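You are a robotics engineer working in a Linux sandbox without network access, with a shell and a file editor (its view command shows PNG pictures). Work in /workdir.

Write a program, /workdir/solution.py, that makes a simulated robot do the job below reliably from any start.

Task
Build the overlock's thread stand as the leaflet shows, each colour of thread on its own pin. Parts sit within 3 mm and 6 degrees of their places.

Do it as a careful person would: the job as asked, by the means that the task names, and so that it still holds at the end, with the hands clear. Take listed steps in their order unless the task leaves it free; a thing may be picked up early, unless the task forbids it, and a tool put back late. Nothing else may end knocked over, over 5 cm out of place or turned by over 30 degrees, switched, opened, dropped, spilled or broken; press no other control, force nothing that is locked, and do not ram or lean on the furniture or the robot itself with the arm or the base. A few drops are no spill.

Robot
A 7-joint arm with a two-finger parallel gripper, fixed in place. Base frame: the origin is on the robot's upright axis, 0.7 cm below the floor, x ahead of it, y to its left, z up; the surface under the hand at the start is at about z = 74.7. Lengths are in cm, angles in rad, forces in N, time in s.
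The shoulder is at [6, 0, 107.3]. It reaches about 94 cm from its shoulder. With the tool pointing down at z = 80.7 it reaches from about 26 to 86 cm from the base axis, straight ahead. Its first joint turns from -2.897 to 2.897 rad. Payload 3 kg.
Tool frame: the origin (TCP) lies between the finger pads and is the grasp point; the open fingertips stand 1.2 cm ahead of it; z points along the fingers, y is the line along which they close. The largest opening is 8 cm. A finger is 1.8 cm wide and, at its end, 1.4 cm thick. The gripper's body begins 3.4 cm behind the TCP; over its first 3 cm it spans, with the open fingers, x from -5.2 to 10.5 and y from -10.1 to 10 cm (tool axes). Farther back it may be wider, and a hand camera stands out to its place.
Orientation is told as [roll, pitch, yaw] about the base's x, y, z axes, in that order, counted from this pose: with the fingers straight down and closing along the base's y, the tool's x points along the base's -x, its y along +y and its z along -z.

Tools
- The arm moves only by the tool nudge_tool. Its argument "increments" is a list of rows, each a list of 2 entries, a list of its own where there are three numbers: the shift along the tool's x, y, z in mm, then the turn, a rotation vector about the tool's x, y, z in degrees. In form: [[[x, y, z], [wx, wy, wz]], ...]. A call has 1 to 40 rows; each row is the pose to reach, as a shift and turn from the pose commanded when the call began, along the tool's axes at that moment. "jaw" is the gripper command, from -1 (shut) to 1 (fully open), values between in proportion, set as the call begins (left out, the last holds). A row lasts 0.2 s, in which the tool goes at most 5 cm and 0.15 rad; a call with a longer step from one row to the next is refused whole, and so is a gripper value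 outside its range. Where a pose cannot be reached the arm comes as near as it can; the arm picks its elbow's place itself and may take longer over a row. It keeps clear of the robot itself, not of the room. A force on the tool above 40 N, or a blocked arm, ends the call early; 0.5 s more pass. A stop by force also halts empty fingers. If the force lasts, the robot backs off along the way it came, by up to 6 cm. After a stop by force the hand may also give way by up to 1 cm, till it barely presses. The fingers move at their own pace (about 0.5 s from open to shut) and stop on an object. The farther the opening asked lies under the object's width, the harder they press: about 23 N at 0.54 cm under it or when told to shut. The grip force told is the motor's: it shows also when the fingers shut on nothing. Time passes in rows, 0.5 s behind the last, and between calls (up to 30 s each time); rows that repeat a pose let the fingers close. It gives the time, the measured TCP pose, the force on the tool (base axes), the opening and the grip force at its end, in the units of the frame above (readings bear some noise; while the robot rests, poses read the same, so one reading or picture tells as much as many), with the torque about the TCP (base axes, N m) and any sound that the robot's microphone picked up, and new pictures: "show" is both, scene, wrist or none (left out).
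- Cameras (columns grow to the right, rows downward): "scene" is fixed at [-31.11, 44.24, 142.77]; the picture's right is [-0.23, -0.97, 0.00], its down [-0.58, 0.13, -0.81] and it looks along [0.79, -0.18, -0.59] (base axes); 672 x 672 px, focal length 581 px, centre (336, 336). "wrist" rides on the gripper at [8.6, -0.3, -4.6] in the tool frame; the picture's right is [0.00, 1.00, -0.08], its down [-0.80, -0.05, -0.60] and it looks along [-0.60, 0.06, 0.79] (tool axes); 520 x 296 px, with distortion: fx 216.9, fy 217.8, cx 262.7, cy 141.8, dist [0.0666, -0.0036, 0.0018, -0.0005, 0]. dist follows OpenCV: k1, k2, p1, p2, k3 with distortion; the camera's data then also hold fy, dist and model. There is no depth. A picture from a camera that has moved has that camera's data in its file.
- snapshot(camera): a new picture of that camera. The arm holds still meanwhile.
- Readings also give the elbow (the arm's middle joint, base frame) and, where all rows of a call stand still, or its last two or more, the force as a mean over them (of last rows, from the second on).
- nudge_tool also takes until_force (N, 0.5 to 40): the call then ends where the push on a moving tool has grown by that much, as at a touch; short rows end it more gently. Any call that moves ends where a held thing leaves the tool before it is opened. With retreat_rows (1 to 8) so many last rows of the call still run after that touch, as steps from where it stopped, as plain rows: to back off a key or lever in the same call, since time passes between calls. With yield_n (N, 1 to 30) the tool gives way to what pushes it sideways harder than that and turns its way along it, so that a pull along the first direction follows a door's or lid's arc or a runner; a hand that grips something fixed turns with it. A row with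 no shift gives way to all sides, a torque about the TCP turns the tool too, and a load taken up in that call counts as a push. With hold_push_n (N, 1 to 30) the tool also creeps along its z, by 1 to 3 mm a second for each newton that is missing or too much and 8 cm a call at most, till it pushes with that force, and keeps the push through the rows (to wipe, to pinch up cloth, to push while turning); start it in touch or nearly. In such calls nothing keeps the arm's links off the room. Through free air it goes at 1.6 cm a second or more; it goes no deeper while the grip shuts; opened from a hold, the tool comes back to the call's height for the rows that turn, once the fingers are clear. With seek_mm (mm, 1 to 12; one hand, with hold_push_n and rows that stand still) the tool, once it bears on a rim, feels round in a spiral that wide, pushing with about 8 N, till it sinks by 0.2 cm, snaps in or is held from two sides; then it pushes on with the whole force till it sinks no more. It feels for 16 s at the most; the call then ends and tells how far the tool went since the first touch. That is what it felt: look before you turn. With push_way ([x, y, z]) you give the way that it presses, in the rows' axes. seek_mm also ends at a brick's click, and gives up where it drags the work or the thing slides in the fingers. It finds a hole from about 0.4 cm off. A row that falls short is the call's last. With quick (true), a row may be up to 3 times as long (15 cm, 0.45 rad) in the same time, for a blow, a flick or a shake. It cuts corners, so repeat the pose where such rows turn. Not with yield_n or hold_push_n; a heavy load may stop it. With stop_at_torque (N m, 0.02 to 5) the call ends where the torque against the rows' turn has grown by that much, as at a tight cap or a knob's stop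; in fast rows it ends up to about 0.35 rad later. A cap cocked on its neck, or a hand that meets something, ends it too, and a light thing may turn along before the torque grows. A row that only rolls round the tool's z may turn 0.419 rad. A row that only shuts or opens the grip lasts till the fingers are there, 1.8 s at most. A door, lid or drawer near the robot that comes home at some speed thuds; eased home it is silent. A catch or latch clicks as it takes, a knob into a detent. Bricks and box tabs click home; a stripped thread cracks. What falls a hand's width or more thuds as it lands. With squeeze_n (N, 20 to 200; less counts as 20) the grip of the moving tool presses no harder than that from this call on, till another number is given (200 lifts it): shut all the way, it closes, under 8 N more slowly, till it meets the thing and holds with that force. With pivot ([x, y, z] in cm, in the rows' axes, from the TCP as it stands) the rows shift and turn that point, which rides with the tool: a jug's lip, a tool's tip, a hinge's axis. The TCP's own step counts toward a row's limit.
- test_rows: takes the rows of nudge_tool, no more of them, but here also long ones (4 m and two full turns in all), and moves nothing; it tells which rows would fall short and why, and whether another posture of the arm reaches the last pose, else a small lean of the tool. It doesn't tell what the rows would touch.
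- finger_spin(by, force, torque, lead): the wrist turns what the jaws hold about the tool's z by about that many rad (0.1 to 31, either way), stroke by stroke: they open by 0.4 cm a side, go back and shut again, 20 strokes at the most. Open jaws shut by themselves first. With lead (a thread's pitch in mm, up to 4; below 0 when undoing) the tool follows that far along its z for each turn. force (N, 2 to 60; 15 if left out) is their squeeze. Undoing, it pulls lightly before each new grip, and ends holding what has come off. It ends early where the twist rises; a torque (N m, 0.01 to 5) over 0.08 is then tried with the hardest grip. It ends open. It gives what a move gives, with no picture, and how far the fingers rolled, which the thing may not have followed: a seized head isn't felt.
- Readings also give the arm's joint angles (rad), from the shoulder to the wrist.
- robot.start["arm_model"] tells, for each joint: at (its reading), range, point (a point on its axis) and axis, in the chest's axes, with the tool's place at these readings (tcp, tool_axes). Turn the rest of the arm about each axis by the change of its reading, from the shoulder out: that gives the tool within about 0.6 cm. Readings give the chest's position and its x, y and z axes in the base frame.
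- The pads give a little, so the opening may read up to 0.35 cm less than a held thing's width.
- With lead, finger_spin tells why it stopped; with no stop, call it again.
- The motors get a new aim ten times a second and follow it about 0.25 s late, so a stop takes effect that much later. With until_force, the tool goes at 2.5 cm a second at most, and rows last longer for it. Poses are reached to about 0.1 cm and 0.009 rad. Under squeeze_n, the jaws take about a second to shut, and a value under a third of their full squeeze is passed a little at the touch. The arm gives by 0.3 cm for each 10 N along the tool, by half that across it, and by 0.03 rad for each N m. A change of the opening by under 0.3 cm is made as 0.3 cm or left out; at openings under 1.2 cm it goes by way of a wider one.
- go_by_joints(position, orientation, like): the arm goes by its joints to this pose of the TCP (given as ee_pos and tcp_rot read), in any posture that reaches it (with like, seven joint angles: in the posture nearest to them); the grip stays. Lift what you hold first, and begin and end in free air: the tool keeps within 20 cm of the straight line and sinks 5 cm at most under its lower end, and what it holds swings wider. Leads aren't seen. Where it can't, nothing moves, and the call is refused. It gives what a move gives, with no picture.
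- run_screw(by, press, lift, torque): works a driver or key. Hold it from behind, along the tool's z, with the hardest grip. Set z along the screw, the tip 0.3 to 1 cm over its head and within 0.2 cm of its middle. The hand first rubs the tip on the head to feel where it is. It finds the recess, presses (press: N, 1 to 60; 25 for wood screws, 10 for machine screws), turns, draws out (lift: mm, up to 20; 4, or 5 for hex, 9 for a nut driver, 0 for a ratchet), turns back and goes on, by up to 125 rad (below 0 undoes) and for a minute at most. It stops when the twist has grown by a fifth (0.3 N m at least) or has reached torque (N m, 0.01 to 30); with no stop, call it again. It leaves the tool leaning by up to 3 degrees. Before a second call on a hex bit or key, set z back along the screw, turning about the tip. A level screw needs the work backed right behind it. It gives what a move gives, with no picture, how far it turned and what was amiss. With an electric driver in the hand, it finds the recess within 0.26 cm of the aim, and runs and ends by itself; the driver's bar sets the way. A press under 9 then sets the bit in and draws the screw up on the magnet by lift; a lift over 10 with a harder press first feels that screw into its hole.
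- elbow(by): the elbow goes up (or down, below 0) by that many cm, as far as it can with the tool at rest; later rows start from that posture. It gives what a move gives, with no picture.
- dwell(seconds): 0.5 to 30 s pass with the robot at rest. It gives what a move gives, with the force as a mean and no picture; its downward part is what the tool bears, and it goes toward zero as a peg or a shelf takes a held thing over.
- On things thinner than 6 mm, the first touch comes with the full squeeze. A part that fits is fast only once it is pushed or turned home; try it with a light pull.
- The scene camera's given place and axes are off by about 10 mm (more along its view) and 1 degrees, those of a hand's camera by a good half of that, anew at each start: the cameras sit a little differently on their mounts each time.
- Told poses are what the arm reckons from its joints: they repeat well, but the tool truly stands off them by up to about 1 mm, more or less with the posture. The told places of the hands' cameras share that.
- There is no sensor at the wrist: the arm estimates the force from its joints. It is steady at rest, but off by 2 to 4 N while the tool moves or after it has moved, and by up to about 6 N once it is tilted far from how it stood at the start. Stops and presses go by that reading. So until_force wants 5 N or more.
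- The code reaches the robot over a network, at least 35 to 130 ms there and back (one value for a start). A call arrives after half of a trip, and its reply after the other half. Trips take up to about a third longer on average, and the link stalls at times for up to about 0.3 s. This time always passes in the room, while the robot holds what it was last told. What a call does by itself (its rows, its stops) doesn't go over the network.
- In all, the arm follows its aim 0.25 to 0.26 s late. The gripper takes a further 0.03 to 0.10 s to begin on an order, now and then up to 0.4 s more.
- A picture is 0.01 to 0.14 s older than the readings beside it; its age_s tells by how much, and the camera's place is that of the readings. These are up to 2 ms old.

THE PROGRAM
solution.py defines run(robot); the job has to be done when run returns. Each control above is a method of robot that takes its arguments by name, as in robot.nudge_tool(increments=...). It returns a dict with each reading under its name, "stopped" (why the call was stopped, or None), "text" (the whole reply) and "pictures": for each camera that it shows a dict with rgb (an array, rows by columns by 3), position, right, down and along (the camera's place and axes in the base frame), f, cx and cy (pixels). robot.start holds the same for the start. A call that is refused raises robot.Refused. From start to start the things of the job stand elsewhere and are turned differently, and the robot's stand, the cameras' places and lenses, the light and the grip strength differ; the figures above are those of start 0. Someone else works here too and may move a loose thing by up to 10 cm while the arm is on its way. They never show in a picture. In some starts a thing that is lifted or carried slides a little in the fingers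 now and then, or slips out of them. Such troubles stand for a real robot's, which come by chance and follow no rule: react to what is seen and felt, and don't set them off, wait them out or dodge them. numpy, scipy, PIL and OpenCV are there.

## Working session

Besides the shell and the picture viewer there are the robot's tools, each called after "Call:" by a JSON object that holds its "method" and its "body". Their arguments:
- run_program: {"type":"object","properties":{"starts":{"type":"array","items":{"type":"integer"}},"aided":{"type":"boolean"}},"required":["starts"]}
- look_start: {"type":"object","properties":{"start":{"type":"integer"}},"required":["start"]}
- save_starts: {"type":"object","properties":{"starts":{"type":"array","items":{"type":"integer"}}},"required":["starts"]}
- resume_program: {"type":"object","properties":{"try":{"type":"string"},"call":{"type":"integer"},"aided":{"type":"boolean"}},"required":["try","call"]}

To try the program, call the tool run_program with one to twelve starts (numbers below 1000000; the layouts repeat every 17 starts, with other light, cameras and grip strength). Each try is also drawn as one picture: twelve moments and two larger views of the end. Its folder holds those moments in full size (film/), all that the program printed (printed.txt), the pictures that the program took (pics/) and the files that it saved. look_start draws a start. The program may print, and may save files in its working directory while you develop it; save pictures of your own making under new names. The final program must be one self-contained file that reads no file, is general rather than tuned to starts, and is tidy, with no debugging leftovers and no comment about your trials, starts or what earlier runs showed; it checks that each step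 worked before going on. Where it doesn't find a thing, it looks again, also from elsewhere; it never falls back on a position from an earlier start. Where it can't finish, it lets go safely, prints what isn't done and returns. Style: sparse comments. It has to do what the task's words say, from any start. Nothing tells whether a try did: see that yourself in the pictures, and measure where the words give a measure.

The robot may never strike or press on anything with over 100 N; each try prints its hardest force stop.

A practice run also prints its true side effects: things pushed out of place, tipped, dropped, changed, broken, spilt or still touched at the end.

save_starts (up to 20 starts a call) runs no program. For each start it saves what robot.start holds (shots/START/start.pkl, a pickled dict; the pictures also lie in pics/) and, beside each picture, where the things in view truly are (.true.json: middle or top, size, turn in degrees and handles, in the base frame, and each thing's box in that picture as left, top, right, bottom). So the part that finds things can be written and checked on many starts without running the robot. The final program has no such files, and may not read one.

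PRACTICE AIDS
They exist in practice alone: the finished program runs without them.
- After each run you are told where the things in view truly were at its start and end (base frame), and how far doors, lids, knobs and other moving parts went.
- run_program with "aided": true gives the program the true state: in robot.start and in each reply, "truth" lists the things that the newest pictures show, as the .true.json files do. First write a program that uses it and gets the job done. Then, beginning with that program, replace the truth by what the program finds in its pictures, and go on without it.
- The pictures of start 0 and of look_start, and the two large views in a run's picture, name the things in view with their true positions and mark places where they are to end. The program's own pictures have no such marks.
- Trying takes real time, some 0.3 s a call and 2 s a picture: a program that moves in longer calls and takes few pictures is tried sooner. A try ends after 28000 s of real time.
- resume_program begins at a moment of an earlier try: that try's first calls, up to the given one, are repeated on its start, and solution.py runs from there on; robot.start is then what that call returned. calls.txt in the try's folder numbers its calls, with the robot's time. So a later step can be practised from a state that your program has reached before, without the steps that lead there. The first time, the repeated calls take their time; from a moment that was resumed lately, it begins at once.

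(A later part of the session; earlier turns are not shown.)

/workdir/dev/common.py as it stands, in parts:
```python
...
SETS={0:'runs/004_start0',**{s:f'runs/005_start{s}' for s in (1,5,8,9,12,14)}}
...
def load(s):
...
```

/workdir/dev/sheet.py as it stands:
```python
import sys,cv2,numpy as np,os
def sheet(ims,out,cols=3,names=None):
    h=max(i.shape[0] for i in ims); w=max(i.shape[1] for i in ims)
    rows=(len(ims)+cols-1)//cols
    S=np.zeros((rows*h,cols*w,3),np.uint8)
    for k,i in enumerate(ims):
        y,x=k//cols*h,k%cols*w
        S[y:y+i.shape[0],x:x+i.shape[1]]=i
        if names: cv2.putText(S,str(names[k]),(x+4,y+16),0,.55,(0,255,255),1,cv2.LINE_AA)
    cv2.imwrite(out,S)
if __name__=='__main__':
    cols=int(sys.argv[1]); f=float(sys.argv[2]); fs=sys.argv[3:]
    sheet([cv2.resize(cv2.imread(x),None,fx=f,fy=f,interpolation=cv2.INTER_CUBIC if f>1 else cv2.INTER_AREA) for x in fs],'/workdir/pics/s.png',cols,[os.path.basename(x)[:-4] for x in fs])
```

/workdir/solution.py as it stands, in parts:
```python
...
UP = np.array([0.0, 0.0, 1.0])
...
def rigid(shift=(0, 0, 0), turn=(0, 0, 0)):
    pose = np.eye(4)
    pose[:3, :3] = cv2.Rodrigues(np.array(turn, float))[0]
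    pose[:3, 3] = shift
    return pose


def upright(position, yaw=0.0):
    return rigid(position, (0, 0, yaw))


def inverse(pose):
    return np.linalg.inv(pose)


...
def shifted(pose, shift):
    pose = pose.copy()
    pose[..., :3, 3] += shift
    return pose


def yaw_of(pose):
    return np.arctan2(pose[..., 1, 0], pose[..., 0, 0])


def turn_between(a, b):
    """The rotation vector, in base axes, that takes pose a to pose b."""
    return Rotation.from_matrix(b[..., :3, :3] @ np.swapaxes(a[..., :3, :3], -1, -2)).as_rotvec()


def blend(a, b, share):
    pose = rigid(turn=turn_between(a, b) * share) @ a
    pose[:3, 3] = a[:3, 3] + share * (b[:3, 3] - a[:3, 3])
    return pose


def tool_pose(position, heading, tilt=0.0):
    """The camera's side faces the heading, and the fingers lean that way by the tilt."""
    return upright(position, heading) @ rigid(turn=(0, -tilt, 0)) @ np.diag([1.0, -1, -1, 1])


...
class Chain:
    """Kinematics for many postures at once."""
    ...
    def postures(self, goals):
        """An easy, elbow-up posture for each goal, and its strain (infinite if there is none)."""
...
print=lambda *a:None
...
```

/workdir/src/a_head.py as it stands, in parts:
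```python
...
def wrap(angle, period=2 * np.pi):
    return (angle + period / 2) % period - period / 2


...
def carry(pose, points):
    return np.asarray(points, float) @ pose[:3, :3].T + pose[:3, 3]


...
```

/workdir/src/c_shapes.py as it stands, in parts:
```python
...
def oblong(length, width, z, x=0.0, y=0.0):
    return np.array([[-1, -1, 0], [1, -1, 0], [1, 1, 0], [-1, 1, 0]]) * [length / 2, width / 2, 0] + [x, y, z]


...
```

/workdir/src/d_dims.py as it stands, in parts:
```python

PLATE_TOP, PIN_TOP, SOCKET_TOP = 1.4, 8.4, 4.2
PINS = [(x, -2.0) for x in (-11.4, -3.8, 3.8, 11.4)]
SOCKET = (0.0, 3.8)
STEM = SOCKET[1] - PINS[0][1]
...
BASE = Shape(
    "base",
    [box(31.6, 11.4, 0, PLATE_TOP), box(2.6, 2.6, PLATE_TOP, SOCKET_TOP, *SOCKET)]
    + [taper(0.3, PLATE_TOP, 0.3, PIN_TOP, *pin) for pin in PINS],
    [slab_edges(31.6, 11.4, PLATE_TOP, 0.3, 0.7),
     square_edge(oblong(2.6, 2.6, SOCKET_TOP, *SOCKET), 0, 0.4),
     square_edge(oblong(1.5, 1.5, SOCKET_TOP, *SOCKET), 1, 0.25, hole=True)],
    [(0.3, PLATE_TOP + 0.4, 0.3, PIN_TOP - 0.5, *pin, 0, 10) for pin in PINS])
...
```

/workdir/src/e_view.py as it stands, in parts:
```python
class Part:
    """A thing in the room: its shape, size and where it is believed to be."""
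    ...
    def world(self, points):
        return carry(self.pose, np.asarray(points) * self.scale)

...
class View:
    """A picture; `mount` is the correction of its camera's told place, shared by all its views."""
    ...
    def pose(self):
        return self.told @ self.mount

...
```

```bash
cd /workdir; rm -f tmp*.py out1.txt
python - <<'E'
import re
s=open('src/d_dims.py').read()
s=s.replace("PLATE_TOP, PIN_TOP, SOCKET_TOP = 1.4, 8.4, 4.2","PLATE_TOP, PIN_TOP, SOCKET_TOP = 1.3, 8.4, 4.2")
s=s.replace("(x, -2.0) for x","(x, -1.9) for x").replace("SOCKET = (0.0, 3.8)","SOCKET = (0.0, 3.9)")
s=s.replace("oblong(1.5, 1.5, SOCKET_TOP","oblong(1.56, 1.56, SOCKET_TOP")
open('src/d_dims.py','w').write(s)
E
cat > src/g_arm.py <<'E'

# ---------------------------------------------------------------- moving

HAND_DOWN = np.diag([-1.0, 1, -1, 1])


class Arm:
    """The robot's controls in terms of poses, with its latest readings."""

    def __init__(self, robot):
        self.robot, self.chain, self.mount = robot, Chain(robot.start), np.eye(4)
        self.note(robot.start)

    def note(self, reply):
        self.pose = rigid(reply["ee_pos"], Rotation.from_euler("xyz", reply["tcp_rot"]).as_rotvec()) @ HAND_DOWN
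        self.q, self.opening = np.array(reply["joint angles"]), reply["gripper_width"]
        self.force = np.array(reply.get("mean force", reply["wrist_force"]))
        self.stopped = reply.get("stopped")
        return reply

    def follow(self, poses, **options):
        steps = inverse(self.pose) @ np.array(poses)
        rows = np.stack([10 * steps[:, :3, 3], Rotation.from_matrix(steps[:, :3, :3]).as_rotvec(degrees=True)], 1)
        return self.note(self.robot.nudge_tool(increments=rows.tolist(), **options))

    def rest(self, rows=1, **options):
        return self.follow([self.pose] * rows, **options)

    def line(self, goal, pace=3.0, **options):
        """Goes straight to the goal, by at most `pace` a row."""
        length = np.linalg.norm(goal[:3, 3] - self.pose[:3, 3])
        count = min(40, int(max(length / pace, np.linalg.norm(turn_between(self.pose, goal)) / 0.1)) + 1)
        return self.follow([blend(self.pose, goal, (i + 1) / count) for i in range(count)], **options)

    def swing(self, goal, q):
        angles = Rotation.from_matrix((goal @ HAND_DOWN)[:3, :3]).as_euler("xyz")
        return self.note(self.robot.go_by_joints(position=goal[:3, 3].tolist(), orientation=angles.tolist(),
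                                                 like=q.tolist()))

    def open(self, width):
        self.rest(jaw=float(np.clip(width / 4 - 1, -1, 1)))

    def shut(self):
        self.rest(jaw=-1.0)

    def look(self):
        picture = self.rest(show="wrist")["pictures"]["wrist"]
        return View(picture, self.mount, self.pose, self.opening)
E
cat > dev/phys1.py <<'E'
import pickle
np.set_printoptions(precision=2,suppress=True,linewidth=170)
def run(robot):
    arm=Arm(robot); log=[('start',robot.start)]; out=open('log.txt','w')
    def P(*a): print(*a,file=out,flush=True)
    tr=robot.start['truth']; T=lambda n:[t for t in tr if t['name']==n]
    b=T('thread stand base')[0]; s=b['size'][0]/31.6; z0=b['foot_top_z'][0]
    base=Part(BASE,upright([*b['centre'][:2],z0],np.radians(b['yaw'])),s)
    def st(tag,goal=None,o=None):
        P(tag,'z',round(arm.pose[2,3]-z0,2),'err',None if goal is None else (arm.pose[:3,3]-goal[:3,3],turn_between(goal,arm.pose)*1000),'F',arm.force,'w',arm.opening,arm.stopped,[l for l in (o or {'text':''})['text'].split('\n') if l.split(':')[0] not in ('time','ee_pos','tcp_rot','wrist_force','mean force','gripper_width','joint angles','elbow','chest position','chest axes',"joints allow a turn about the tool's z of")])
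    def pic(tag,name=None,near=None):
        o=arm.rest(show='both'); log.append((tag,o))
        if name:
            c=[t for t in o['truth'] if t['name']==name]; near=arm.pose[:3,3] if near is None else near
            t=min(c,key=lambda t:np.linalg.norm(np.array(t['centre'][:2])-near[:2])); P('   ',tag,t['centre'],t['yaw'],t['tilt'],np.array(t['foot_top_z'])-z0,'tool',arm.pose[:3,3])
    def go(pose):
        q,c=arm.chain.postures(pose[None]); assert np.isfinite(c[0]); arm.swing(pose,q[0])
    def at(p,z): p=p.copy(); p[2,3]=z; return p
    def job(name,xy,h0,grip,width,target,seat,mouth,h1,high=104):
        g=tool_pose([*xy,z0+grip],h0)
        go(at(g,high)); arm.open(width+2.5); arm.line(shifted(g,UP*8)); pic('pre',name)
        o=arm.line(g,1.5); st('at grasp',g,o); o=arm.line(g); st('again',g,o); pic('open')
        o=arm.rest(jaw=-1.0); st('shut',g,o); pic('shut',name)
        o=arm.line(shifted(g,UP*4),1); st('lift',None,o); pic('lifted',name)
        arm.line(at(g,high))
        p=tool_pose([*target[:2],z0+seat+grip],h1); go(at(p,high))
        a=shifted(p,UP*(mouth-seat+0.8)); arm.line(shifted(a,UP*4)); pic('over4',name); o=arm.line(a); st('over',a,o); o=arm.line(a); st('over2',a,o); o=arm.line(a); st('over3',a,o); pic('over',name)
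        for k in range(4):
            d=blend(a,shifted(p,-UP*.4),(k+1)/4)
            o=arm.line(d,0.3,until_force=7); st('down',d,o)
            if arm.stopped: break
        pic('down',name)
        if name!='cone dish':
            o=arm.rest(6,hold_push_n=12); st('push12',p,o); pic('push',name)
            o=arm.rest(8,hold_push_n=28); st('push28',p,o); pic('push',name)
            o=arm.line(shifted(arm.pose,UP*.9),.3); st('relax',p,o)
            o=arm.line(shifted(arm.pose,UP*.5),.1,until_force=5); st('pull',p,o); pic('pull',name)
            o=arm.rest(8,hold_push_n=28); st('push28',p,o)
            o=arm.line(shifted(arm.pose,UP*.7),.3); st('relax',p,o)
        o=arm.rest(jaw=min(1,(width+1.5)/4-1)); st('open',p,o); pic('released',name)
        arm.line(shifted(arm.pose,UP*7)); pic('after',name); arm.line(at(p,high))
    try:
        yb=yaw_of(base.pose); h=yb-np.pi/2
        pin=lambda i:base.world([*PINS[i],0])
        P('pin0',pin(0),'socket',base.world([*SOCKET,0]),s)
        job('cone dish',(34.7,29.8),np.pi,1.4,5.8*s,pin(0),1.3*s,8.4*s,h)
        job('cone adapter',(40.3,42.9),np.pi,4*s+.1,2.4*s,pin(0),1.7*s,8.4*s,h)
        job('overlock cone',(45.3,9.0),np.pi,7.5*s,4.1*s,pin(0),1.7*s,8.4*s,h)
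        m=T('square mast')[0]
        job('square mast',m['centre'][:2],np.radians(m['yaw'])+np.pi,0.8+18.2*s,1.4*s,base.world([*SOCKET,0]),1.3*s-.8,4.2*s-.8,h,108)
        m=T('thread guide arm')[0]; gp=upright(m['centre'],np.radians(m['yaw']))@rigid((0,2.8*s,0))
        job('thread guide arm',gp[:2,3],np.radians(m['yaw'])-np.pi/2,1.5,2.1*s,base.world([*SOCKET,0]),20.5*s,22.5*s,h,108)
    finally:
        pickle.dump(log,open('log.pkl','wb'))
E
cat > dev/build.sh <<'E'
#!/bin/bash
# build.sh [extra files]: dev build
cd /workdir; cat src/*.py "$@" > solution.py; python -m py_compile solution.py; wc -l solution.py
E
chmod +x dev/build.sh; dev/build.sh dev/phys1.py
```

```text
658 solution.py
```

Call:
{"method": "run_program", "body": {"starts": [0], "aided": true}}

```text
start 0: the program ran to its end; ended at 230 s after 175 calls; force stops 0; side effects: none; picture: runs/006_start0/film.png
truly, at the start (base frame, cm): thread stand base middle [63.0, 27.9, 78.6], turned -46.0 degrees; cone dish middle [34.7, 29.8, 75.2], turned 115.0 degrees; cone adapter middle [16.3, 41.1, 76.6], turned -134.0 degrees; overlock cone middle [82.5, 3.6, 79.2], turned 83.0 degrees; cone dish middle [28.4, 55.0, 75.2], turned -166.0 degrees; cone adapter middle [51.5, -7.1, 76.6], turned 103.0 degrees; overlock cone middle [45.3, 9.0, 79.2], turned -38.0 degrees; cone dish middle [39.5, 52.9, 75.2], turned 40.0 degrees; cone adapter middle [31.3, 18.3, 76.6], turned -42.0 degrees; overlock cone middle [73.9, -7.5, 79.2], turned -157.0 degrees; cone dish middle [24.8, 41.2, 75.2], turned 122.0 degrees; cone adapter middle [40.3, 42.9, 76.6], turned 16.0 degrees; overlock cone middle [60.7, 1.7, 79.2], turned -70.0 degrees; square mast middle [73.8, 8.0, 85.4],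 turned 31.0 degrees; thread guide arm middle [53.4, 20.3, 75.6], turned -33.0 degrees; leaflet middle [60.1, 61.1, 87.8], turned -50.0 degrees
truly, at the end (base frame, cm): thread stand base middle [63.0, 27.9, 78.6], turned -46.0 degrees; cone dish middle [54.1, 34.5, 76.5], turned 161.0 degrees; cone adapter middle [16.3, 41.1, 76.6], turned -134.0 degrees; overlock cone middle [82.5, 3.6, 79.2], turned 83.0 degrees; cone dish middle [28.4, 55.0, 75.2], turned -166.0 degrees; cone adapter middle [51.5, -7.1, 76.6], turned 103.0 degrees; overlock cone middle [54.3, 34.3, 80.8], turned 6.0 degrees; cone dish middle [39.5, 52.9, 75.2], turned 40.0 degrees; cone adapter middle [31.3, 18.3, 76.6], turned -42.0 degrees; overlock cone middle [73.9, -7.5, 79.2], turned -157.0 degrees; cone dish middle [24.8, 41.2, 75.2], turned 122.0 degrees; overlock cone middle [60.7, 1.7, 79.2], turned -70.0 degrees; square mast middle [65.5, 30.2, 85.9], turned 44.0 degrees; thread guide arm middle [63.4, 28.2, 94.6], turned -46.0 degrees; leaflet middle [93.9, 32.0, 87.8], turned 130.0 degrees; mast block middle [73.8, 8.0, 76.0], turned -65.0 degrees
```

```bash
cd /workdir; sed -e "s/array//g; s/'moment: [^']*', //; s/'gripper_force: /gf /" runs/006_start0/log.txt | tr -s ' ' | cut -c1-230; cat runs/006_start0/printed.txt | tail -5
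```

```text
pin0 [54.3 34.35 74.7 ] socket [65.63 30.44 74.7 ] 0.9367088607594937
 pre [34.7, 29.8, 75.2] 115.0 0 [0. 0.9] tool [34.72 29.81 84.12]
at grasp z 1.42 err (([-0.02, -0.02, 0.02]), ([0., 0., 2.])) F [-0.1 0.7 -1. ] w 8.02 None [gf 0.0']
again z 1.42 err (([-0.02, -0.02, 0.02]), ([ 0., 0., -7.])) F [ 0. 1.2 -1.5] w 8.02 None [gf 0.1']
shut z 1.42 err (([-0.02, -0.02, 0.02]), ([-2. , 0.01, -7. ])) F [ 0.05 1.2 -1.46] w 5.36 None [gf 23.1']
 shut [34.7, 29.8, 75.2] 115.0 0 [0. 0.9] tool [34.68 29.78 76.12]
lift z 5.4 err None F [-0.4 0.1 2.1] w 5.36 None [gf 22.6']
 lifted [34.7, 29.8, 79.2] 116.0 0 [4. 4.9] tool [34.73 29.8 80.09]
 over4 [54.3, 34.3, 87.8] 160.0 0 [12.7 13.6] tool [54.3 34.41 88.79]
over z 10.17 err (([-0.01, 0.04, 0.1 ]), ([-0.05, -2.83, 0.05])) F [ 0.5 -1. -0.2] w 5.36 None [gf 23.1']
over2 z 9.96 err (([-0.02, -0.07, -0.11]), ([0.12, 7.07, 0.04])) F [ 0. -0.6 -0.7] w 5.36 None [gf 22.9']
over3 z 10.08 err (([-0.02, 0.04, 0.01]), ([-1.44, -1.39, 0.06])) F [ 0.6 -1.4 -0.8] w 5.36 None [gf 22.9']
 over [54.3, 34.3, 83.8] 160.0 0 [8.7 9.6] tool [54.28 34.38 84.76]
down z 9.17 err (([0.02, 0.12, 1.06]), ([-1.44, -1.39, 0.06])) F [ 0. -1.3 -1. ] w 5.36 stopped in row 6: the force on the tool changed by as much as was asked; the commanded pose now lies on the row's line, as far along as the to
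 down [54.3, 34.3, 82.9] 160.0 0 [7.8 8.7] tool [54.28 34.4 83.88]
open z 9.18 err (([0.08, 0.03, 6.56]), ([-1.44, -1.39, 0.06])) F [-0.35 -0.5 -1.69] w 6.95 None [gf 0.0']
 released [54.1, 34.5, 76.5] 161.0 0 [1.3 2.3] tool [54.37 34.39 83.88]
 after [54.1, 34.5, 76.5] 161.0 0 [1.3 2.3] tool [54.33 34.33 90.88]
 pre [40.3, 42.9, 76.6] 16.0 0 [0. 3.8] tool [40.26 42.93 86.49]
at grasp z 3.92 err (([-0.02, 0.01, 0.07]), ([3., 0., 2.])) F [-0.2 0.3 -1.3] w 4.75 None [gf 0.0']
again z 3.9 err (([-0.03, -0.01, 0.05]), ([3., 0., 2.])) F [-0.6 0.3 -1.5] w 4.75 None [gf 0.1']
shut z 3.81 err (([ 0.02, -0.02, -0.04]), ([-4., -0., 2.])) F [-0.21 -0.6 -0.87] w 2.2 None [gf 22.7']
 shut [40.3, 42.8, 76.6] 16.0 0 [0. 3.8] tool [40.32 42.88 78.51]
lift z 7.89 err None F [ 0. -0.8 -0.7] w 2.2 None [gf 23.8']
 lifted [40.3, 42.8, 80.7] 16.0 0 [4.1 7.9] tool [40.29 42.86 82.58]
 over4 [54.2, 34.3, 89.4] 60.0 0 [12.8 16.5] tool [54.21 34.36 91.27]
over z 12.46 err (([-0. , -0.03, -0.06]), ([-1.44, -1.39, 2.06])) F [ 1.7 -0.4 -1.2] w 2.2 None [gf 23.0']
over2 z 12.56 err (([-0.01, -0.04, 0.04]), ([0.83, 7.77, 2.04])) F [ 1.4 0.5 -1.3] w 2.2 None [gf 23.1']
over3 z 12.56 err (([-0. , 0.06, 0.04]), ([-2.83, 0.04, 4.06])) F [ 1. 0.4 -0.2] w 2.2 None [gf 23.6']
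 over [54.3, 34.3, 85.3] 60.0 0 [ 8.8 12.5] tool [54.31 34.4 87.27]
down z 11.45 err (([-0.05, 0.08, 0.8 ]), ([0.05, 2.83, 3.05])) F [-0.8 2.4 3.1] w 2.2 stopped in row 7: the force on the tool changed by as much as was asked; the commanded pose now lies on the row's line, as far along as the tool
 down [54.2, 34.3, 84.3] 60.0 1 [ 7.7 11.5] tool [54.26 34.41 86.17]
push12 z 11.32 err (([-0. , 0.18, 5.88]), ([3.55, 0.65, 3.06])) F [-1.97 1.64 9.32] w 2.2 None [gf 23.4']
 push [54.2, 34.4, 84.1] 60.0 2 [ 7.5 11.4] tool [54.29 34.53 86.02]
push28 z 6.15 err (([-0.11, 0.19, 0.71]), ([-1.39, 1.44, 5.06])) F [-3.72 4.03 1.71] w 2.2 None [gf 22.9']
 push [54.2, 34.4, 79.0] 59.0 0 [2.4 6.1] tool [54.19 34.54 80.84]
relax z 6.86 err (([-0.14, 0.17, 1.42]), ([0. , 0. , 5.06])) F [-2.1 6.7 -1.5] w 2.2 None [gf 22.8']
pull z 7.35 err (([-0.14, 0.15, 1.91]), ([-2.83, 0.04, 5.06])) F [-1.7 4.7 -0.4] w 2.2 None [gf 22.9']
 pull [54.1, 34.4, 80.2] 59.0 0 [3.6 7.4] tool [54.16 34.5 82.05]
push28 z 5.0 err (([-0.01, 0.25, -0.44]), ([ 7.69, -5.08, 0.06])) F [-6.06 1.95 12.71] w 2.24 None [gf 23.4']
relax z 4.97 err (([-0. , 0.26, -0.47]), ([ 6.3 , -3.65, 0.06])) F [-2.4 5.1 7.8] w 2.24 None [gf 22.8']
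open z 4.97 err (([-0.01, 0.26, -0.47]), ([ 6.3 , -3.65, 0.06])) F [ 0.65 -0.39 -0.27] w 3.76 None [gf 0.0']
 released [54.2, 34.4, 78.3] 59.0 0 [1.7 5.4] tool [54.29 34.61 79.68]
 after [54.2, 34.4, 78.3] 59.0 0 [1.7 5.4] tool [54.33 34.36 86.33]
 pre [45.3, 9.0, 79.2] -38.0 0 [0. 8.9] tool [45.27 9.07 89.71]
at grasp z 7.05 err (([0.04, 0.05, 0.02]), ([-4. , 3. , 2.01])) F [-0.2 -0.7 -0.2] w 6.35 None [gf 0.2']
again z 7.06 err (([-0.05, -0.06, 0.03]), ([5. , 2.01, 3.99])) F [-0.3 -1.2 -0.3] w 6.35 None [gf 0.0']
shut z 7.07 err (([-0.03, -0.06, 0.04]), ([5. , 2. , 1.99])) F [-0.88 -0.97 1.51] w 3.69 None [gf 23.2']
 shut [45.3, 8.9, 79.2] -38.0 0 [0. 8.9] tool [45.27 8.94 81.77]
lift z 10.99 err None F [ 1.3 -0.7 -0.2] w 3.69 None [gf 22.9']
 lifted [45.4, 9.0, 83.1] -38.0 0 [ 3.9 12.8] tool [45.33 9. 85.69]
 over4 [54.4, 34.4, 91.8] 6.0 0 [12.6 21.5] tool [54.35 34.37 94.4 ]
over z 15.65 err (([-0.04, 0. , -0.04]), ([ 2.83, -0.04, 4.06])) F [ 0.8 -0.1 0.3] w 3.69 None [gf 22.9']
over2 z 15.72 err (([-0.03, -0.02, 0.03]), ([-6.29, 3.66, -4.94])) F [ 0.3 -0.4 -1.1] w 3.69 None [gf 23.2']
over3 z 15.68 err (([-0.04, -0.06, -0.01]), ([2.87, 2.78, 3.06])) F [ 1.1 -1.2 0. ] w 3.69 None [gf 22.6']
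 over [54.3, 34.3, 87.8] 6.0 0 [ 8.6 17.5] tool [54.26 34.3 90.39]
down z 13.8 err (([ 0.05, 0.04, -0.02]), ([-0.11, -7.07, 3.04])) F [ 1.1 -1.4 -0.6] w 3.69 None [gf 22.7']
down z 11.94 err (([-0. , -0.01, -0.02]), ([ 2.88, 2.77, -4.94])) F [-0.3 -0.9 -1.8] w 3.69 None [gf 23.2']
down z 10.13 err (([ 0.01, -0.04, 0.04]), ([1.44, 1.39, 3.06])) F [ 0.1 -0.1 -0.5] w 3.69 None [gf 22.8']
down z 8.74 err (([-0.04, 0.03, 0.52]), ([-3.52, 0.78, -3.94])) F [-1.3 -2.5 0.1] w 3.69 stopped in row 7: the force on the tool changed by as much as was asked; the commanded pose now lies on the row's line, as far along as the t
 down [54.3, 34.4, 80.8] 6.0 0 [ 1.7 10.6] tool [54.26 34.38 83.44]
push12 z 8.75 err (([-0.03, 0.04, 0.13]), ([-3.52, 0.78, -3.94])) F [-5.52 -5.31 10.56] w 3.69 None [gf 23.1']
 push [54.3, 34.4, 80.8] 6.0 0 [ 1.7 10.6] tool [54.27 34.39 83.45]
push28 z 8.75 err (([-0.01, 0.05, 0.13]), ([ 1.33, -4.27, -2.95])) F [-9.19 -8.26 26.37] w 3.69 None [gf 22.9']
 push [54.4, 34.4, 80.8] 6.0 1 [ 1.7 10.6] tool [54.29 34.4 83.45]
relax z 8.74 err (([-0.01, 0.05, 0.12]), ([ 1.33, -4.27, -2.95])) F [-2.1 -2.6 6.7] w 3.69 None [gf 23.2']
pull z 8.79 err (([-0.01, 0.04, 0.17]), ([-4.91, 2.22, -3.94])) F [-1.4 -1.7 -1.4] w 3.69 None [gf 22.7']
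 pull [54.3, 34.4, 80.9] 6.0 1 [ 1.7 10.7] tool [54.28 34.39 83.49]
push28 z 8.75 err (([-0. , 0.05, 0.13]), ([ 2.08, -2.16, -2.94])) F [-8.28 -6.71 23.49] w 3.69 None [gf 22.8']
relax z 8.75 err (([-0. , 0.06, 0.13]), ([ 0.64, -3.55, -2.95])) F [-4.8 -3.6 13. ] w 3.69 None [gf 23.0']
open z 8.74 err (([-0.01, 0.05, 0.12]), ([-0.05, -2.83, -2.95])) F [-0.25 -2.13 -0.67] w 5.28 None [gf 0.2']
 released [54.3, 34.3, 80.8] 6.0 0 [ 1.7 10.6] tool [54.29 34.4 83.45]
 after [54.3, 34.3, 80.8] 6.0 0 [ 1.7 10.6] tool [54.34 34.36 89.77]
 pre [73.8, 8.0, 85.4] 31.0 0 [ 0.8 20.6] tool [ 73.74 8.05 100.58]
at grasp z 17.8 err (([ 0.04, -0.01, -0.05]), ([-1.03, 1.71, 2.95])) F [ 0.3 -1.6 -1.2] w 3.8 None [gf 0.1']
again z 17.83 err (([ 0.04, -0.01, -0.02]), ([-2.75, 0.68, 2.95])) F [ 0.1 -1.5 -1.6] w 3.8 None [gf 0.1']
shut z 17.89 err (([ 0. , -0.02, 0.04]), ([-1.03, 1.71, 2.95])) F [-0.52 -1.22 -1.21] w 1.29 None [gf 22.8']
 shut [73.8, 7.9, 85.4] 31.0 0 [ 0.8 20.7] tool [73.8 7.98 92.59]
lift z 21.84 err None F [ 1.2 -0.1 -1.7] w 1.29 None [gf 23.0']
 lifted [73.9, 7.9, 89.4] 31.0 0 [ 4.8 24.6] tool [73.78 7.97 96.56]
 over4 [65.8, 30.3, 93.4] 44.0 0 [ 8.7 28.6] tool [ 65.68 30.3 100.52]
over z 21.73 err (([-0.03, 0.01, -0.05]), ([-0.65, 3.55, 5.05])) F [-0.3 0.2 0.3] w 1.29 None [gf 23.0']
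over2 z 21.84 err (([-0.03, 0.03, 0.06]), ([-1.36, 2.86, -3.95])) F [-0.5 -0.6 -0.3] w 1.29 None [gf 22.7']
over3 z 21.81 err (([0.07, 0. , 0.03]), ([ 3.44, -6.42, 4.05])) F [-0.4 -0.6 -0.5] w 1.29 None [gf 23.0']
 over [65.8, 30.5, 89.3] 44.0 0 [ 4.7 24.5] tool [65.69 30.49 96.47]
down z 20.8 err (([-0.06, -0.03, -0. ]), ([ 1.39, -1.44, -2.94])) F [-0.2 -0.9 -1.7] w 1.29 None [gf 23.1']
down z 19.82 err (([ 0.01, -0.03, -0. ]), ([ 1.39, -1.44, 3.06])) F [ 1.2 -0.6 -0.9] w 1.29 None [gf 22.9']
down z 18.84 err (([ 0. , 0.04, -0. ]), ([-4.24, 0.08, -3.94])) F [ 0.6 -0.3 -0.4] w 1.29 None [gf 22.9']
down z 18.41 err (([0.02, 0.04, 0.54]), ([-4.24, 0.08, -3.94])) F [-0.5 0.5 -0.6] w 1.29 stopped in row 4: the force on the tool changed by as much as was asked; the commanded pose now lies on the row's line, as far along as the t
 down [65.7, 30.4, 85.9] 44.0 0 [ 1.3 21.2] tool [65.66 30.49 93.11]
push12 z 18.38 err (([0.09, 0.08, 0.11]), ([-0.8 , -4.94, -2.95])) F [-1.93 -0.3 9.92] w 1.29 None [gf 23.0']
 push [65.7, 30.4, 85.9] 44.0 1 [ 1.3 21.2] tool [65.72 30.52 93.08]
push28 z 17.75 err (([ 0.21, 0.21, -0.52]), ([ 2.03, -4.99, -1.95])) F [-2.44 -1.33 23.01] w 1.29 None [gf 23.1']
 push [65.8, 30.5, 85.9] 44.0 1 [ 1.3 21.2] tool [65.84 30.64 92.45]
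relax z 17.75 err (([ 0.16, 0.14, -0.52]), ([ 7.63, -7.92, -1.94])) F [ 0.3 0.1 11.5] w 1.29 None [gf 22.7']
pull z 17.74 err (([ 0.09, 0.05, -0.53]), ([ 4.86, -5.04, -1.94])) F [1.6 0.6 3.9] w 1.29 None [gf 23.4']
 pull [65.8, 30.4, 85.9] 44.0 1 [ 1.3 21.2] tool [65.72 30.49 92.44]
push28 z 17.74 err (([ 0.21, 0.15, -0.53]), ([ 0.05, 2.83, -1.95])) F [-2.73 -1.39 23.73] w 1.29 None [gf 22.9']
relax z 17.74 err (([ 0.16, 0.11, -0.53]), ([ 2.08, -2.16, -1.94])) F [-1.1 -0.1 13.4] w 1.29 None [gf 22.8']
open z 17.74 err (([ 0.16, 0.05, -0.53]), ([ 4.91, -2.22, -3.94])) F [ 0.34 -1.34 -0.95] w 2.81 None [gf 0.0']
 released [65.8, 30.4, 85.9] 44.0 1 [ 1.3 21.2] tool [65.79 30.49 92.44]
 after [65.7, 30.4, 85.9] 44.0 0 [ 1.3 21.2] tool [65.65 30.46 98.46]
 pre [53.4, 20.3, 75.6] -33.0 0 [0. 1.9] tool [54.83 22.57 84.15]
at grasp z 1.49 err (([-0.06, 0.09, -0.01]), ([ 0. , 0. , -3.84])) F [ 0.9 -2.2 -1.1] w 4.52 None [gf 0.0']
again z 1.49 err (([ 0.03, -0.07, -0.01]), ([ 0. , 0. , -3.84])) F [ 0.9 -2.5 -1.1] w 4.52 None [gf 0.0']
shut z 1.5 err (([ 0.03, -0.07, 0. ]), ([0. , 0. , 3.16])) F [ 1.01 -2.11 -0.78] w 2.05 None [gf 22.9']
 shut [53.5, 20.3, 75.6] -33.0 0 [0. 1.9] tool [54.87 22.44 76.2 ]
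lift z 5.55 err None F [-0.6 1.7 -3.1] w 2.05 None [gf 23.2']
 lifted [53.4, 20.3, 79.7] -33.0 1 [4. 6.] tool [54.84 22.49 80.24]
 over4 [63.8, 28.7, 101.5] -47.0 0 [25.8 27.8] tool [ 65.61 30.51 102.06]
over z 23.34 err (([-0.02, -0.1 , -0.04]), ([4.99, 2.03, 0.06])) F [ 0.2 -0.1 -0.7] w 2.05 None [gf 22.2']
over2 z 23.42 err (([0.07, 0.05, 0.04]), ([-3.47, 3.6 , 0.06])) F [-0.5 -0.8 -2.3] w 2.05 None [gf 22.6']
over3 z 23.4 err (([-0.09, -0.05, 0.02]), ([-5.04, -4.86, 0.06])) F [-0.2 -1.1 -2.5] w 2.05 None [gf 23.1']
 over [63.7, 28.6, 97.5] -47.0 0 [21.8 23.9] tool [65.55 30.39 98.11]
down z 22.54 err (([ 0.03, 0.06, -0.07]), ([5.68, 1.32, 0.06])) F [-0.5 -0.9 -0.5] w 2.05 None [gf 23.0']
down z 21.83 err (([ 0. , -0.03, -0.01]), ([-2.78, 2.88, 0.06])) F [ 1.1 -1. -1.3] w 2.05 None [gf 22.8']
down z 21.12 err (([ 0.04, -0.01, 0.05]), ([-2.78, 2.88, 0.06])) F [ 0.4 0.1 -1.6] w 2.05 None [gf 23.3']
down z 20.62 err (([0.01, 0.02, 0.32]), ([ 5.51, -8.58, 0.05])) F [ 0.8 -0.5 4. ] w 2.05 None [gf 23.3']
 down [63.8, 28.6, 94.7] -47.0 1 [19. 21.] tool [65.64 30.46 95.32]
push12 z 20.59 err (([ 0.04, 0.08, -0.11]), ([ 6.85, -12.85, 0.03])) F [-0.55 -0.72 10.39] w 2.05 None [gf 23.5']
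 push [63.8, 28.7, 94.7] -47.0 1 [19. 21.] tool [65.67 30.52 95.29]
push28 z 20.54 err (([ 0.19, 0.19, -0.16]), ([ 15.85, -23.61, -0.01])) F [-0.63 -1.31 24.82] w 2.05 None [gf 22.7']
 push [64.1, 28.8, 94.8] -46.0 1 [19.1 21.1] tool [65.86 30.66 95.23]
relax z 20.54 err (([ 0.14, 0.16, -0.16]), ([ 13.05, -22.15, -0.02])) F [ 0.4 -1. 14. ] w 2.05 None [gf 22.9']
pull z 20.53 err (([ 0.09, 0.08, -0.17]), ([ 8.21, -15.7 , 0.01])) F [ 0.2 -1.2 6.5] w 2.05 None [gf 23.5']
 pull [63.9, 28.7, 94.8] -46.0 1 [19.1 21.1] tool [65.7 30.51 95.23]
push28 z 20.53 err (([ 0.24, 0.22, -0.17]), ([ 13.08, -20.74, -0. ])) F [-0.11 -1.05 24.37] w 2.05 None [gf 23.2']
relax z 20.51 err (([ 0.17, 0.19, -0.19]), ([ 12.33, -22.85, -0.03])) F [ 0.8 -1.2 16.3] w 2.05 None [gf 22.8']
open z 20.52 err (([ 0.15, 0.2 , -0.18]), ([ 12.33, -22.85, -0.03])) F [-0.97 -0.95 -0.75] w 3.46 None [gf 0.0']
 released [63.4, 28.2, 94.6] -46.0 4 [18.7 21.1] tool [65.79 30.64 95.23]
 after [63.4, 28.2, 94.6] -46.0 4 [18.7 21.1] tool [ 65.74 30.55 101.16]
```

View /workdir/runs/006_start0/film.png

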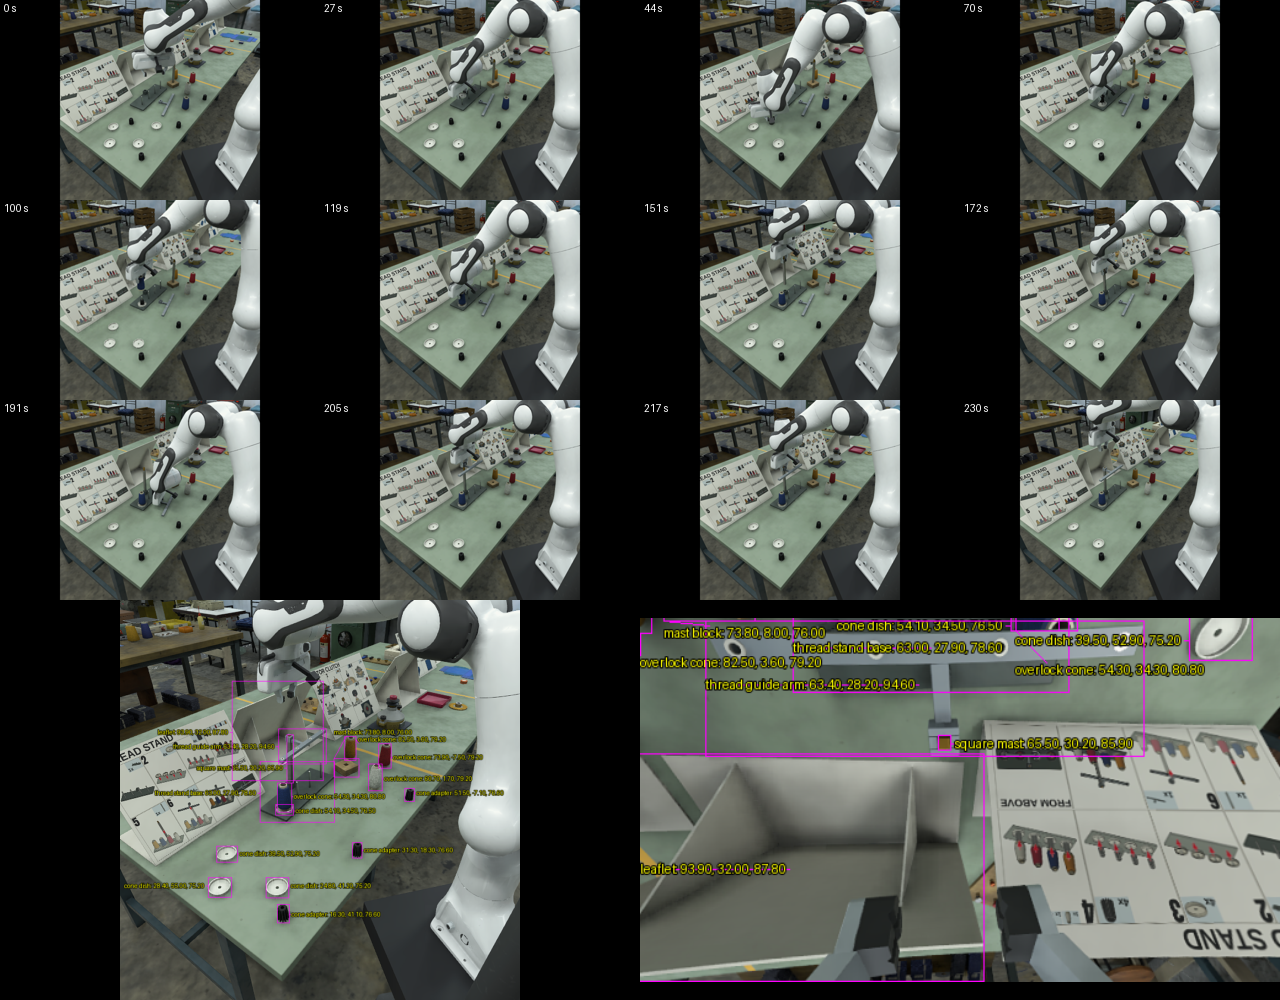

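```bash
cd /workdir; grep -m1 "stopped in row" runs/006_start0/log.txt | cut -c100-700; python - <<'E'
import sys; sys.path.insert(0,'dev')
from common import *
L=pickle.load(open('runs/006_start0/log.pkl','rb'))
ims=[];names=[]
for i,(t,o) in enumerate(L):
    if t in('lifted','over','after'): ims.append(o['pictures']['wrist']['rgb'][...,::-1]); names.append(f'{i} {t}')
sheet(ims,'pics/s.png',3,names)
E
```

```text
 stopped in row 6: the force on the tool changed by as much as was asked; the commanded pose now lies on the row's line, as far along as the tool got ['moment: [0.22, 0.04, 0.14]', 'gripper_force: 23.3', "stopped in row 6: the force on the tool changed by as much as was asked; the commanded pose now lies on the row's line, as far along as the tool got"]
```

View /workdir/pics/s.png

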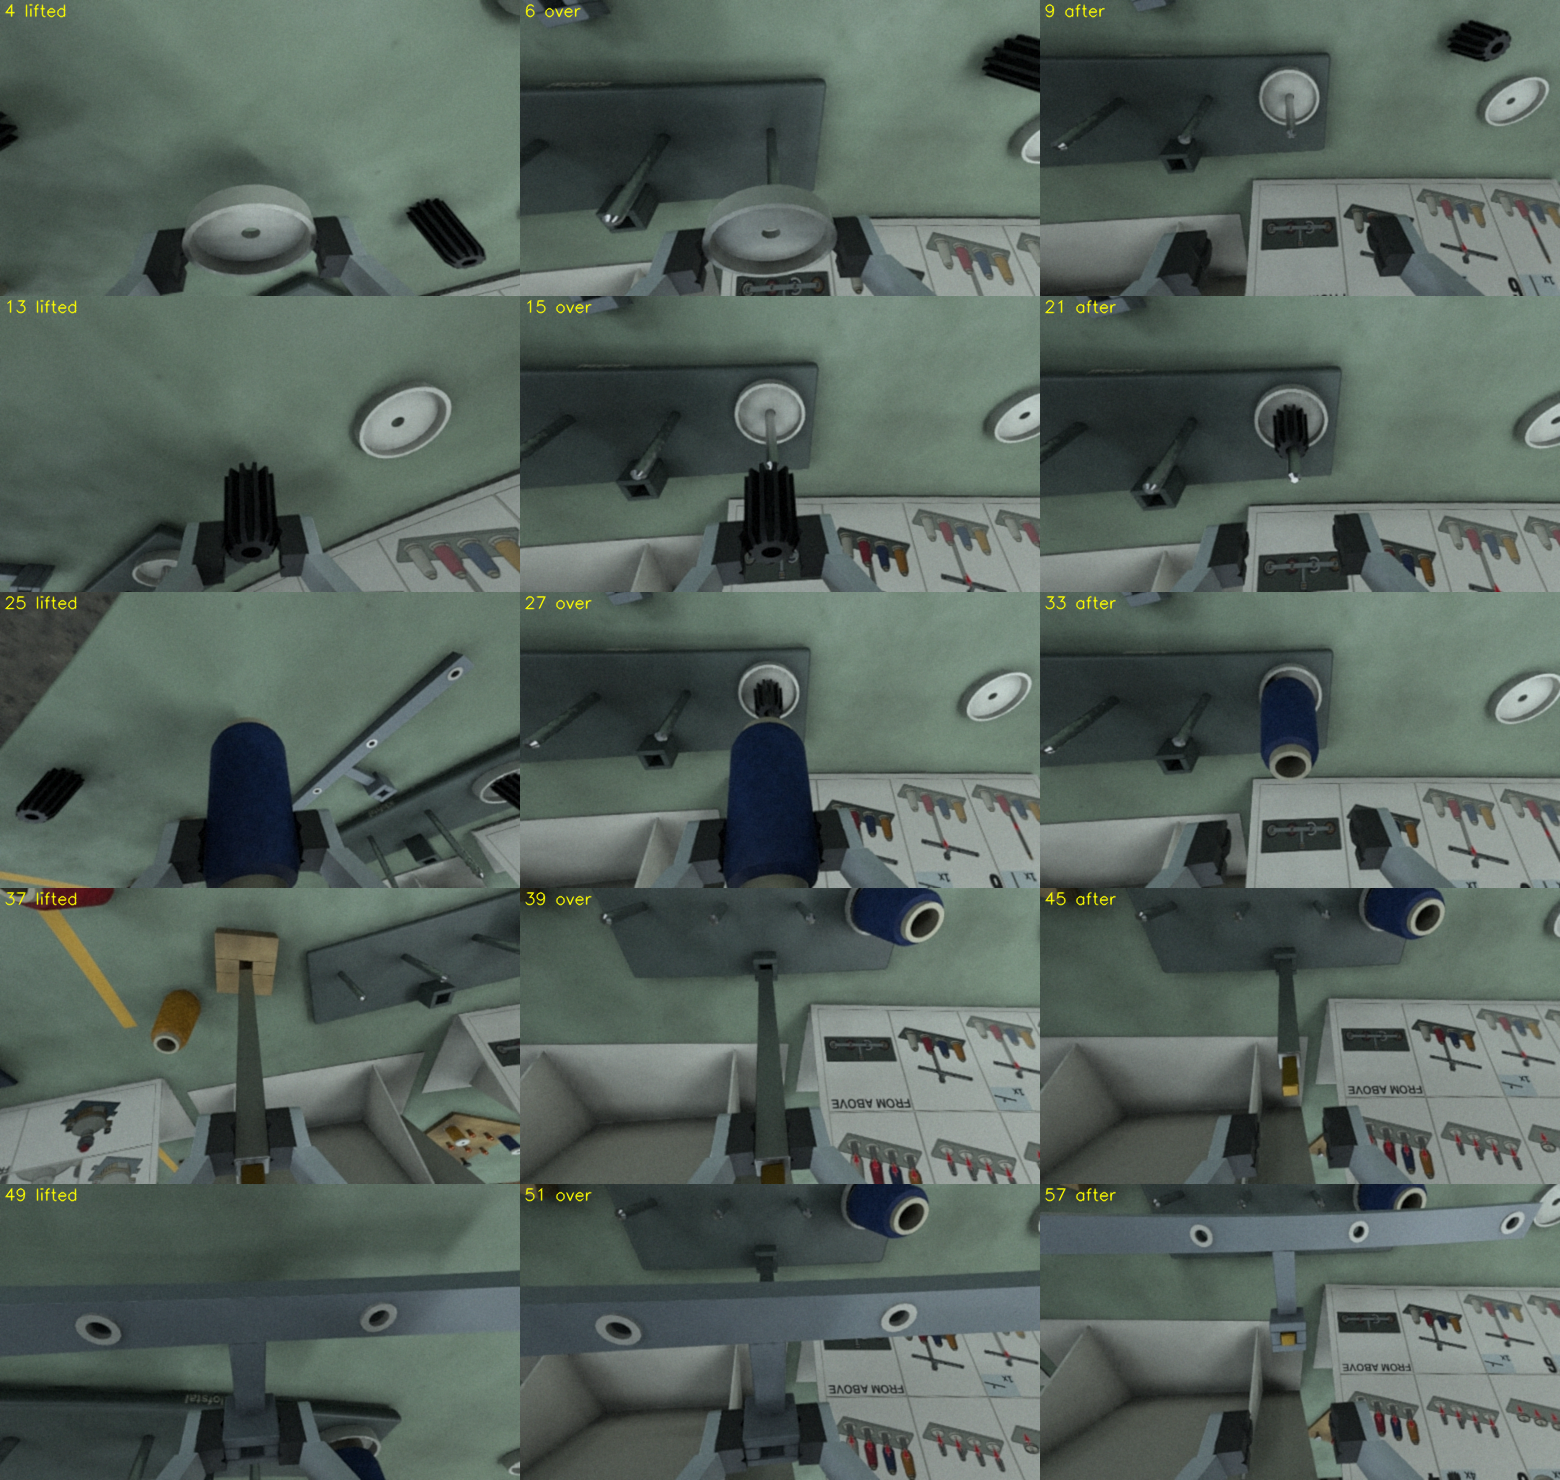

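```bash
cd /workdir
python - <<'E'
import sys; sys.path.insert(0,'dev')
from common import *
for s in SETS:
    L,views,tr=load(s)
    lf=[t for t in tr if t['name']=='leaflet'][0]; F=inverse(upright(lf['centre'],np.radians(lf['yaw'])))
    print(s,'robot',carry(F,[6,0,0])[:2].round(0),[(t['name'][:16],*carry(F,t['centre'])[:2].round(0).astype(int).tolist(),int(wrap(t['yaw']-lf['yaw'],360)),int(t['size'][2])) for t in tr[:] if t['name'] not in('cone dish','cone adapter','overlock cone','thread guide arm','square mast') and t is not lf and np.hypot(*t['centre'][:2])<125])
E
python dev/sheet.py 4 0.55 shots/{2,3,4,6,7,10,11,13,15,16,8,12}/pics/000_scene.png
```

```text
0 robot [ 12. -81.] [('thread stand bas', 27, -19, 4, 7), ('mast block', 49, -24, -15, 2)]
1 robot [ 20. -96.] [('thread stand bas', 22, -21, -7, 9), ('mast block', 51, -19, -28, 3)]
5 robot [  7. -90.] [('thread stand bas', 21, -21, -11, 8), ('mast block', 47, -27, 16, 2)]Traceback (most recent call last):
  File "<stdin>", line 5, in <module>
IndexError: list index out of range
```

View /workdir/pics/s.png

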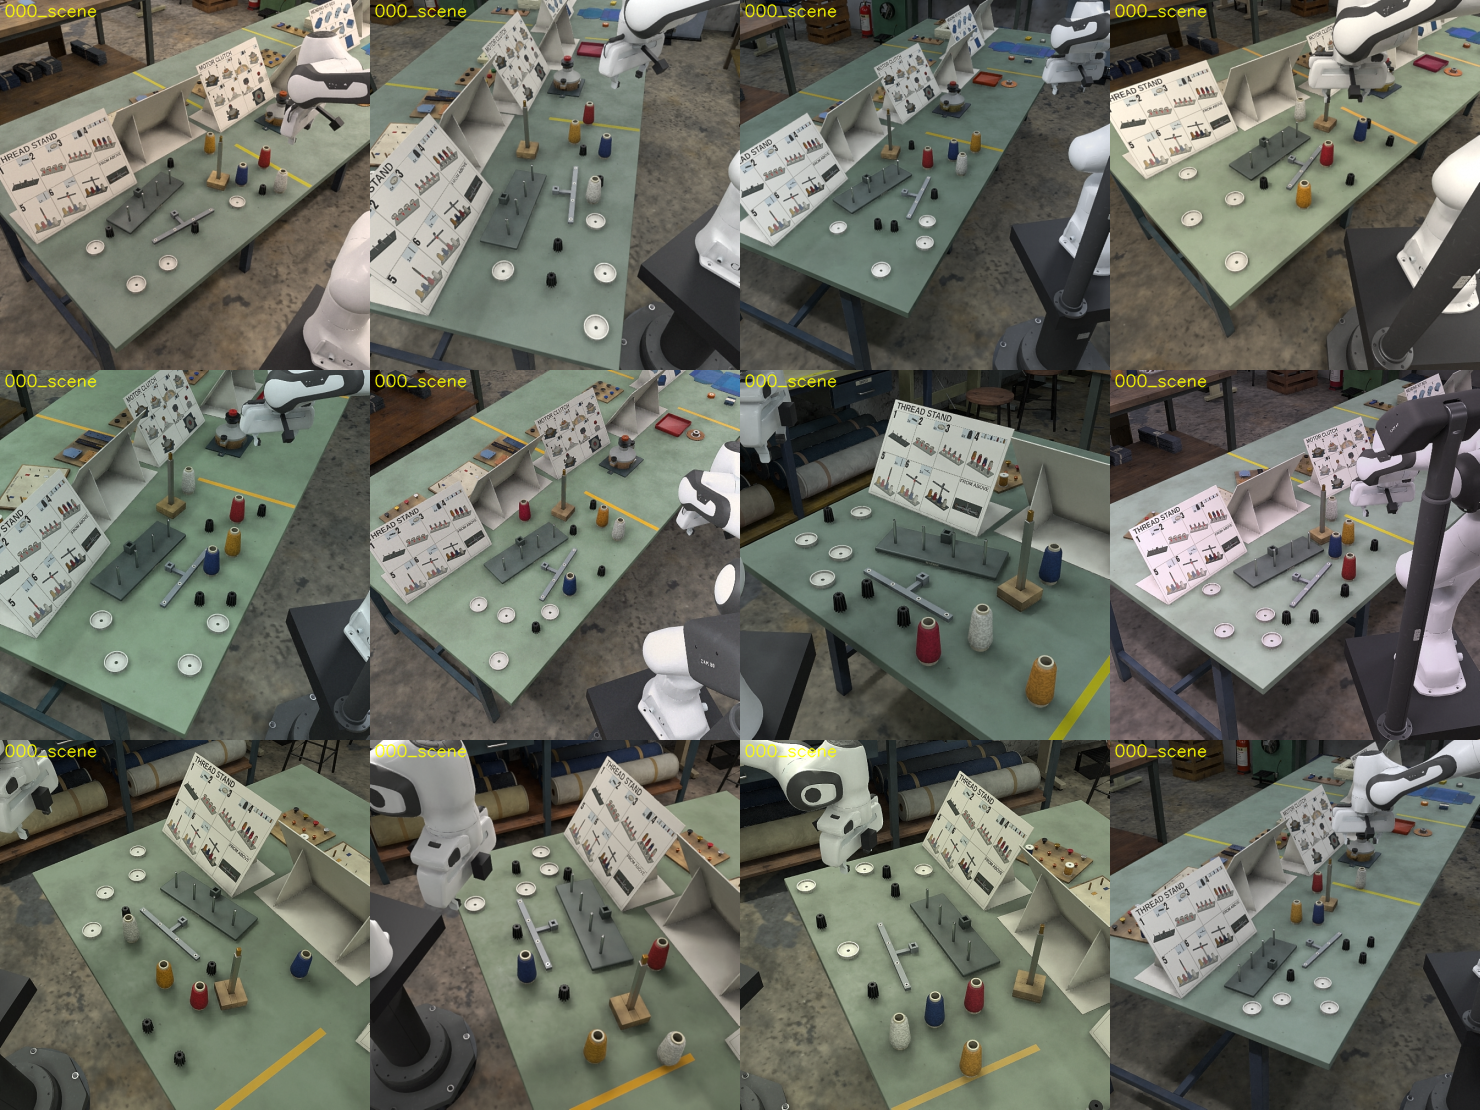

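Call:
{"method": "save_starts", "body": {"starts": [20,21,22,23,24,25,26,27,28,29,30,31,32,33,34,35,36,37,38,39]}}

```text
shots/20: start.pkl, pics/000_scene.true.json, pics/000_wrist.true.json
shots/21: start.pkl, pics/000_scene.true.json, pics/000_wrist.true.json
shots/22: start.pkl, pics/000_scene.true.json, pics/000_wrist.true.json
shots/23: start.pkl, pics/000_scene.true.json, pics/000_wrist.true.json
shots/24: start.pkl, pics/000_scene.true.json, pics/000_wrist.true.json
shots/25: start.pkl, pics/000_scene.true.json, pics/000_wrist.true.json
shots/26: start.pkl, pics/000_scene.true.json, pics/000_wrist.true.json
shots/27: start.pkl, pics/000_scene.true.json, pics/000_wrist.true.json
shots/28: start.pkl, pics/000_scene.true.json, pics/000_wrist.true.json
shots/29: start.pkl, pics/000_scene.true.json, pics/000_wrist.true.json
shots/30: start.pkl, pics/000_scene.true.json, pics/000_wrist.true.json
shots/31: start.pkl, pics/000_scene.true.json, pics/000_wrist.true.json
shots/32: start.pkl, pics/000_scene.true.json, pics/000_wrist.true.json
shots/33: start.pkl, pics/000_scene.true.json, pics/000_wrist.true.json
shots/34: start.pkl, pics/000_scene.true.json, pics/000_wrist.true.json
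shots/35: start.pkl, pics/000_scene.true.json, pics/000_wrist.true.json
shots/36: start.pkl, pics/000_scene.true.json, pics/000_wrist.true.json
shots/37: start.pkl, pics/000_scene.true.json, pics/000_wrist.true.json
shots/38: start.pkl, pics/000_scene.true.json, pics/000_wrist.true.json
shots/39: start.pkl, pics/000_scene.true.json, pics/000_wrist.true.json
```

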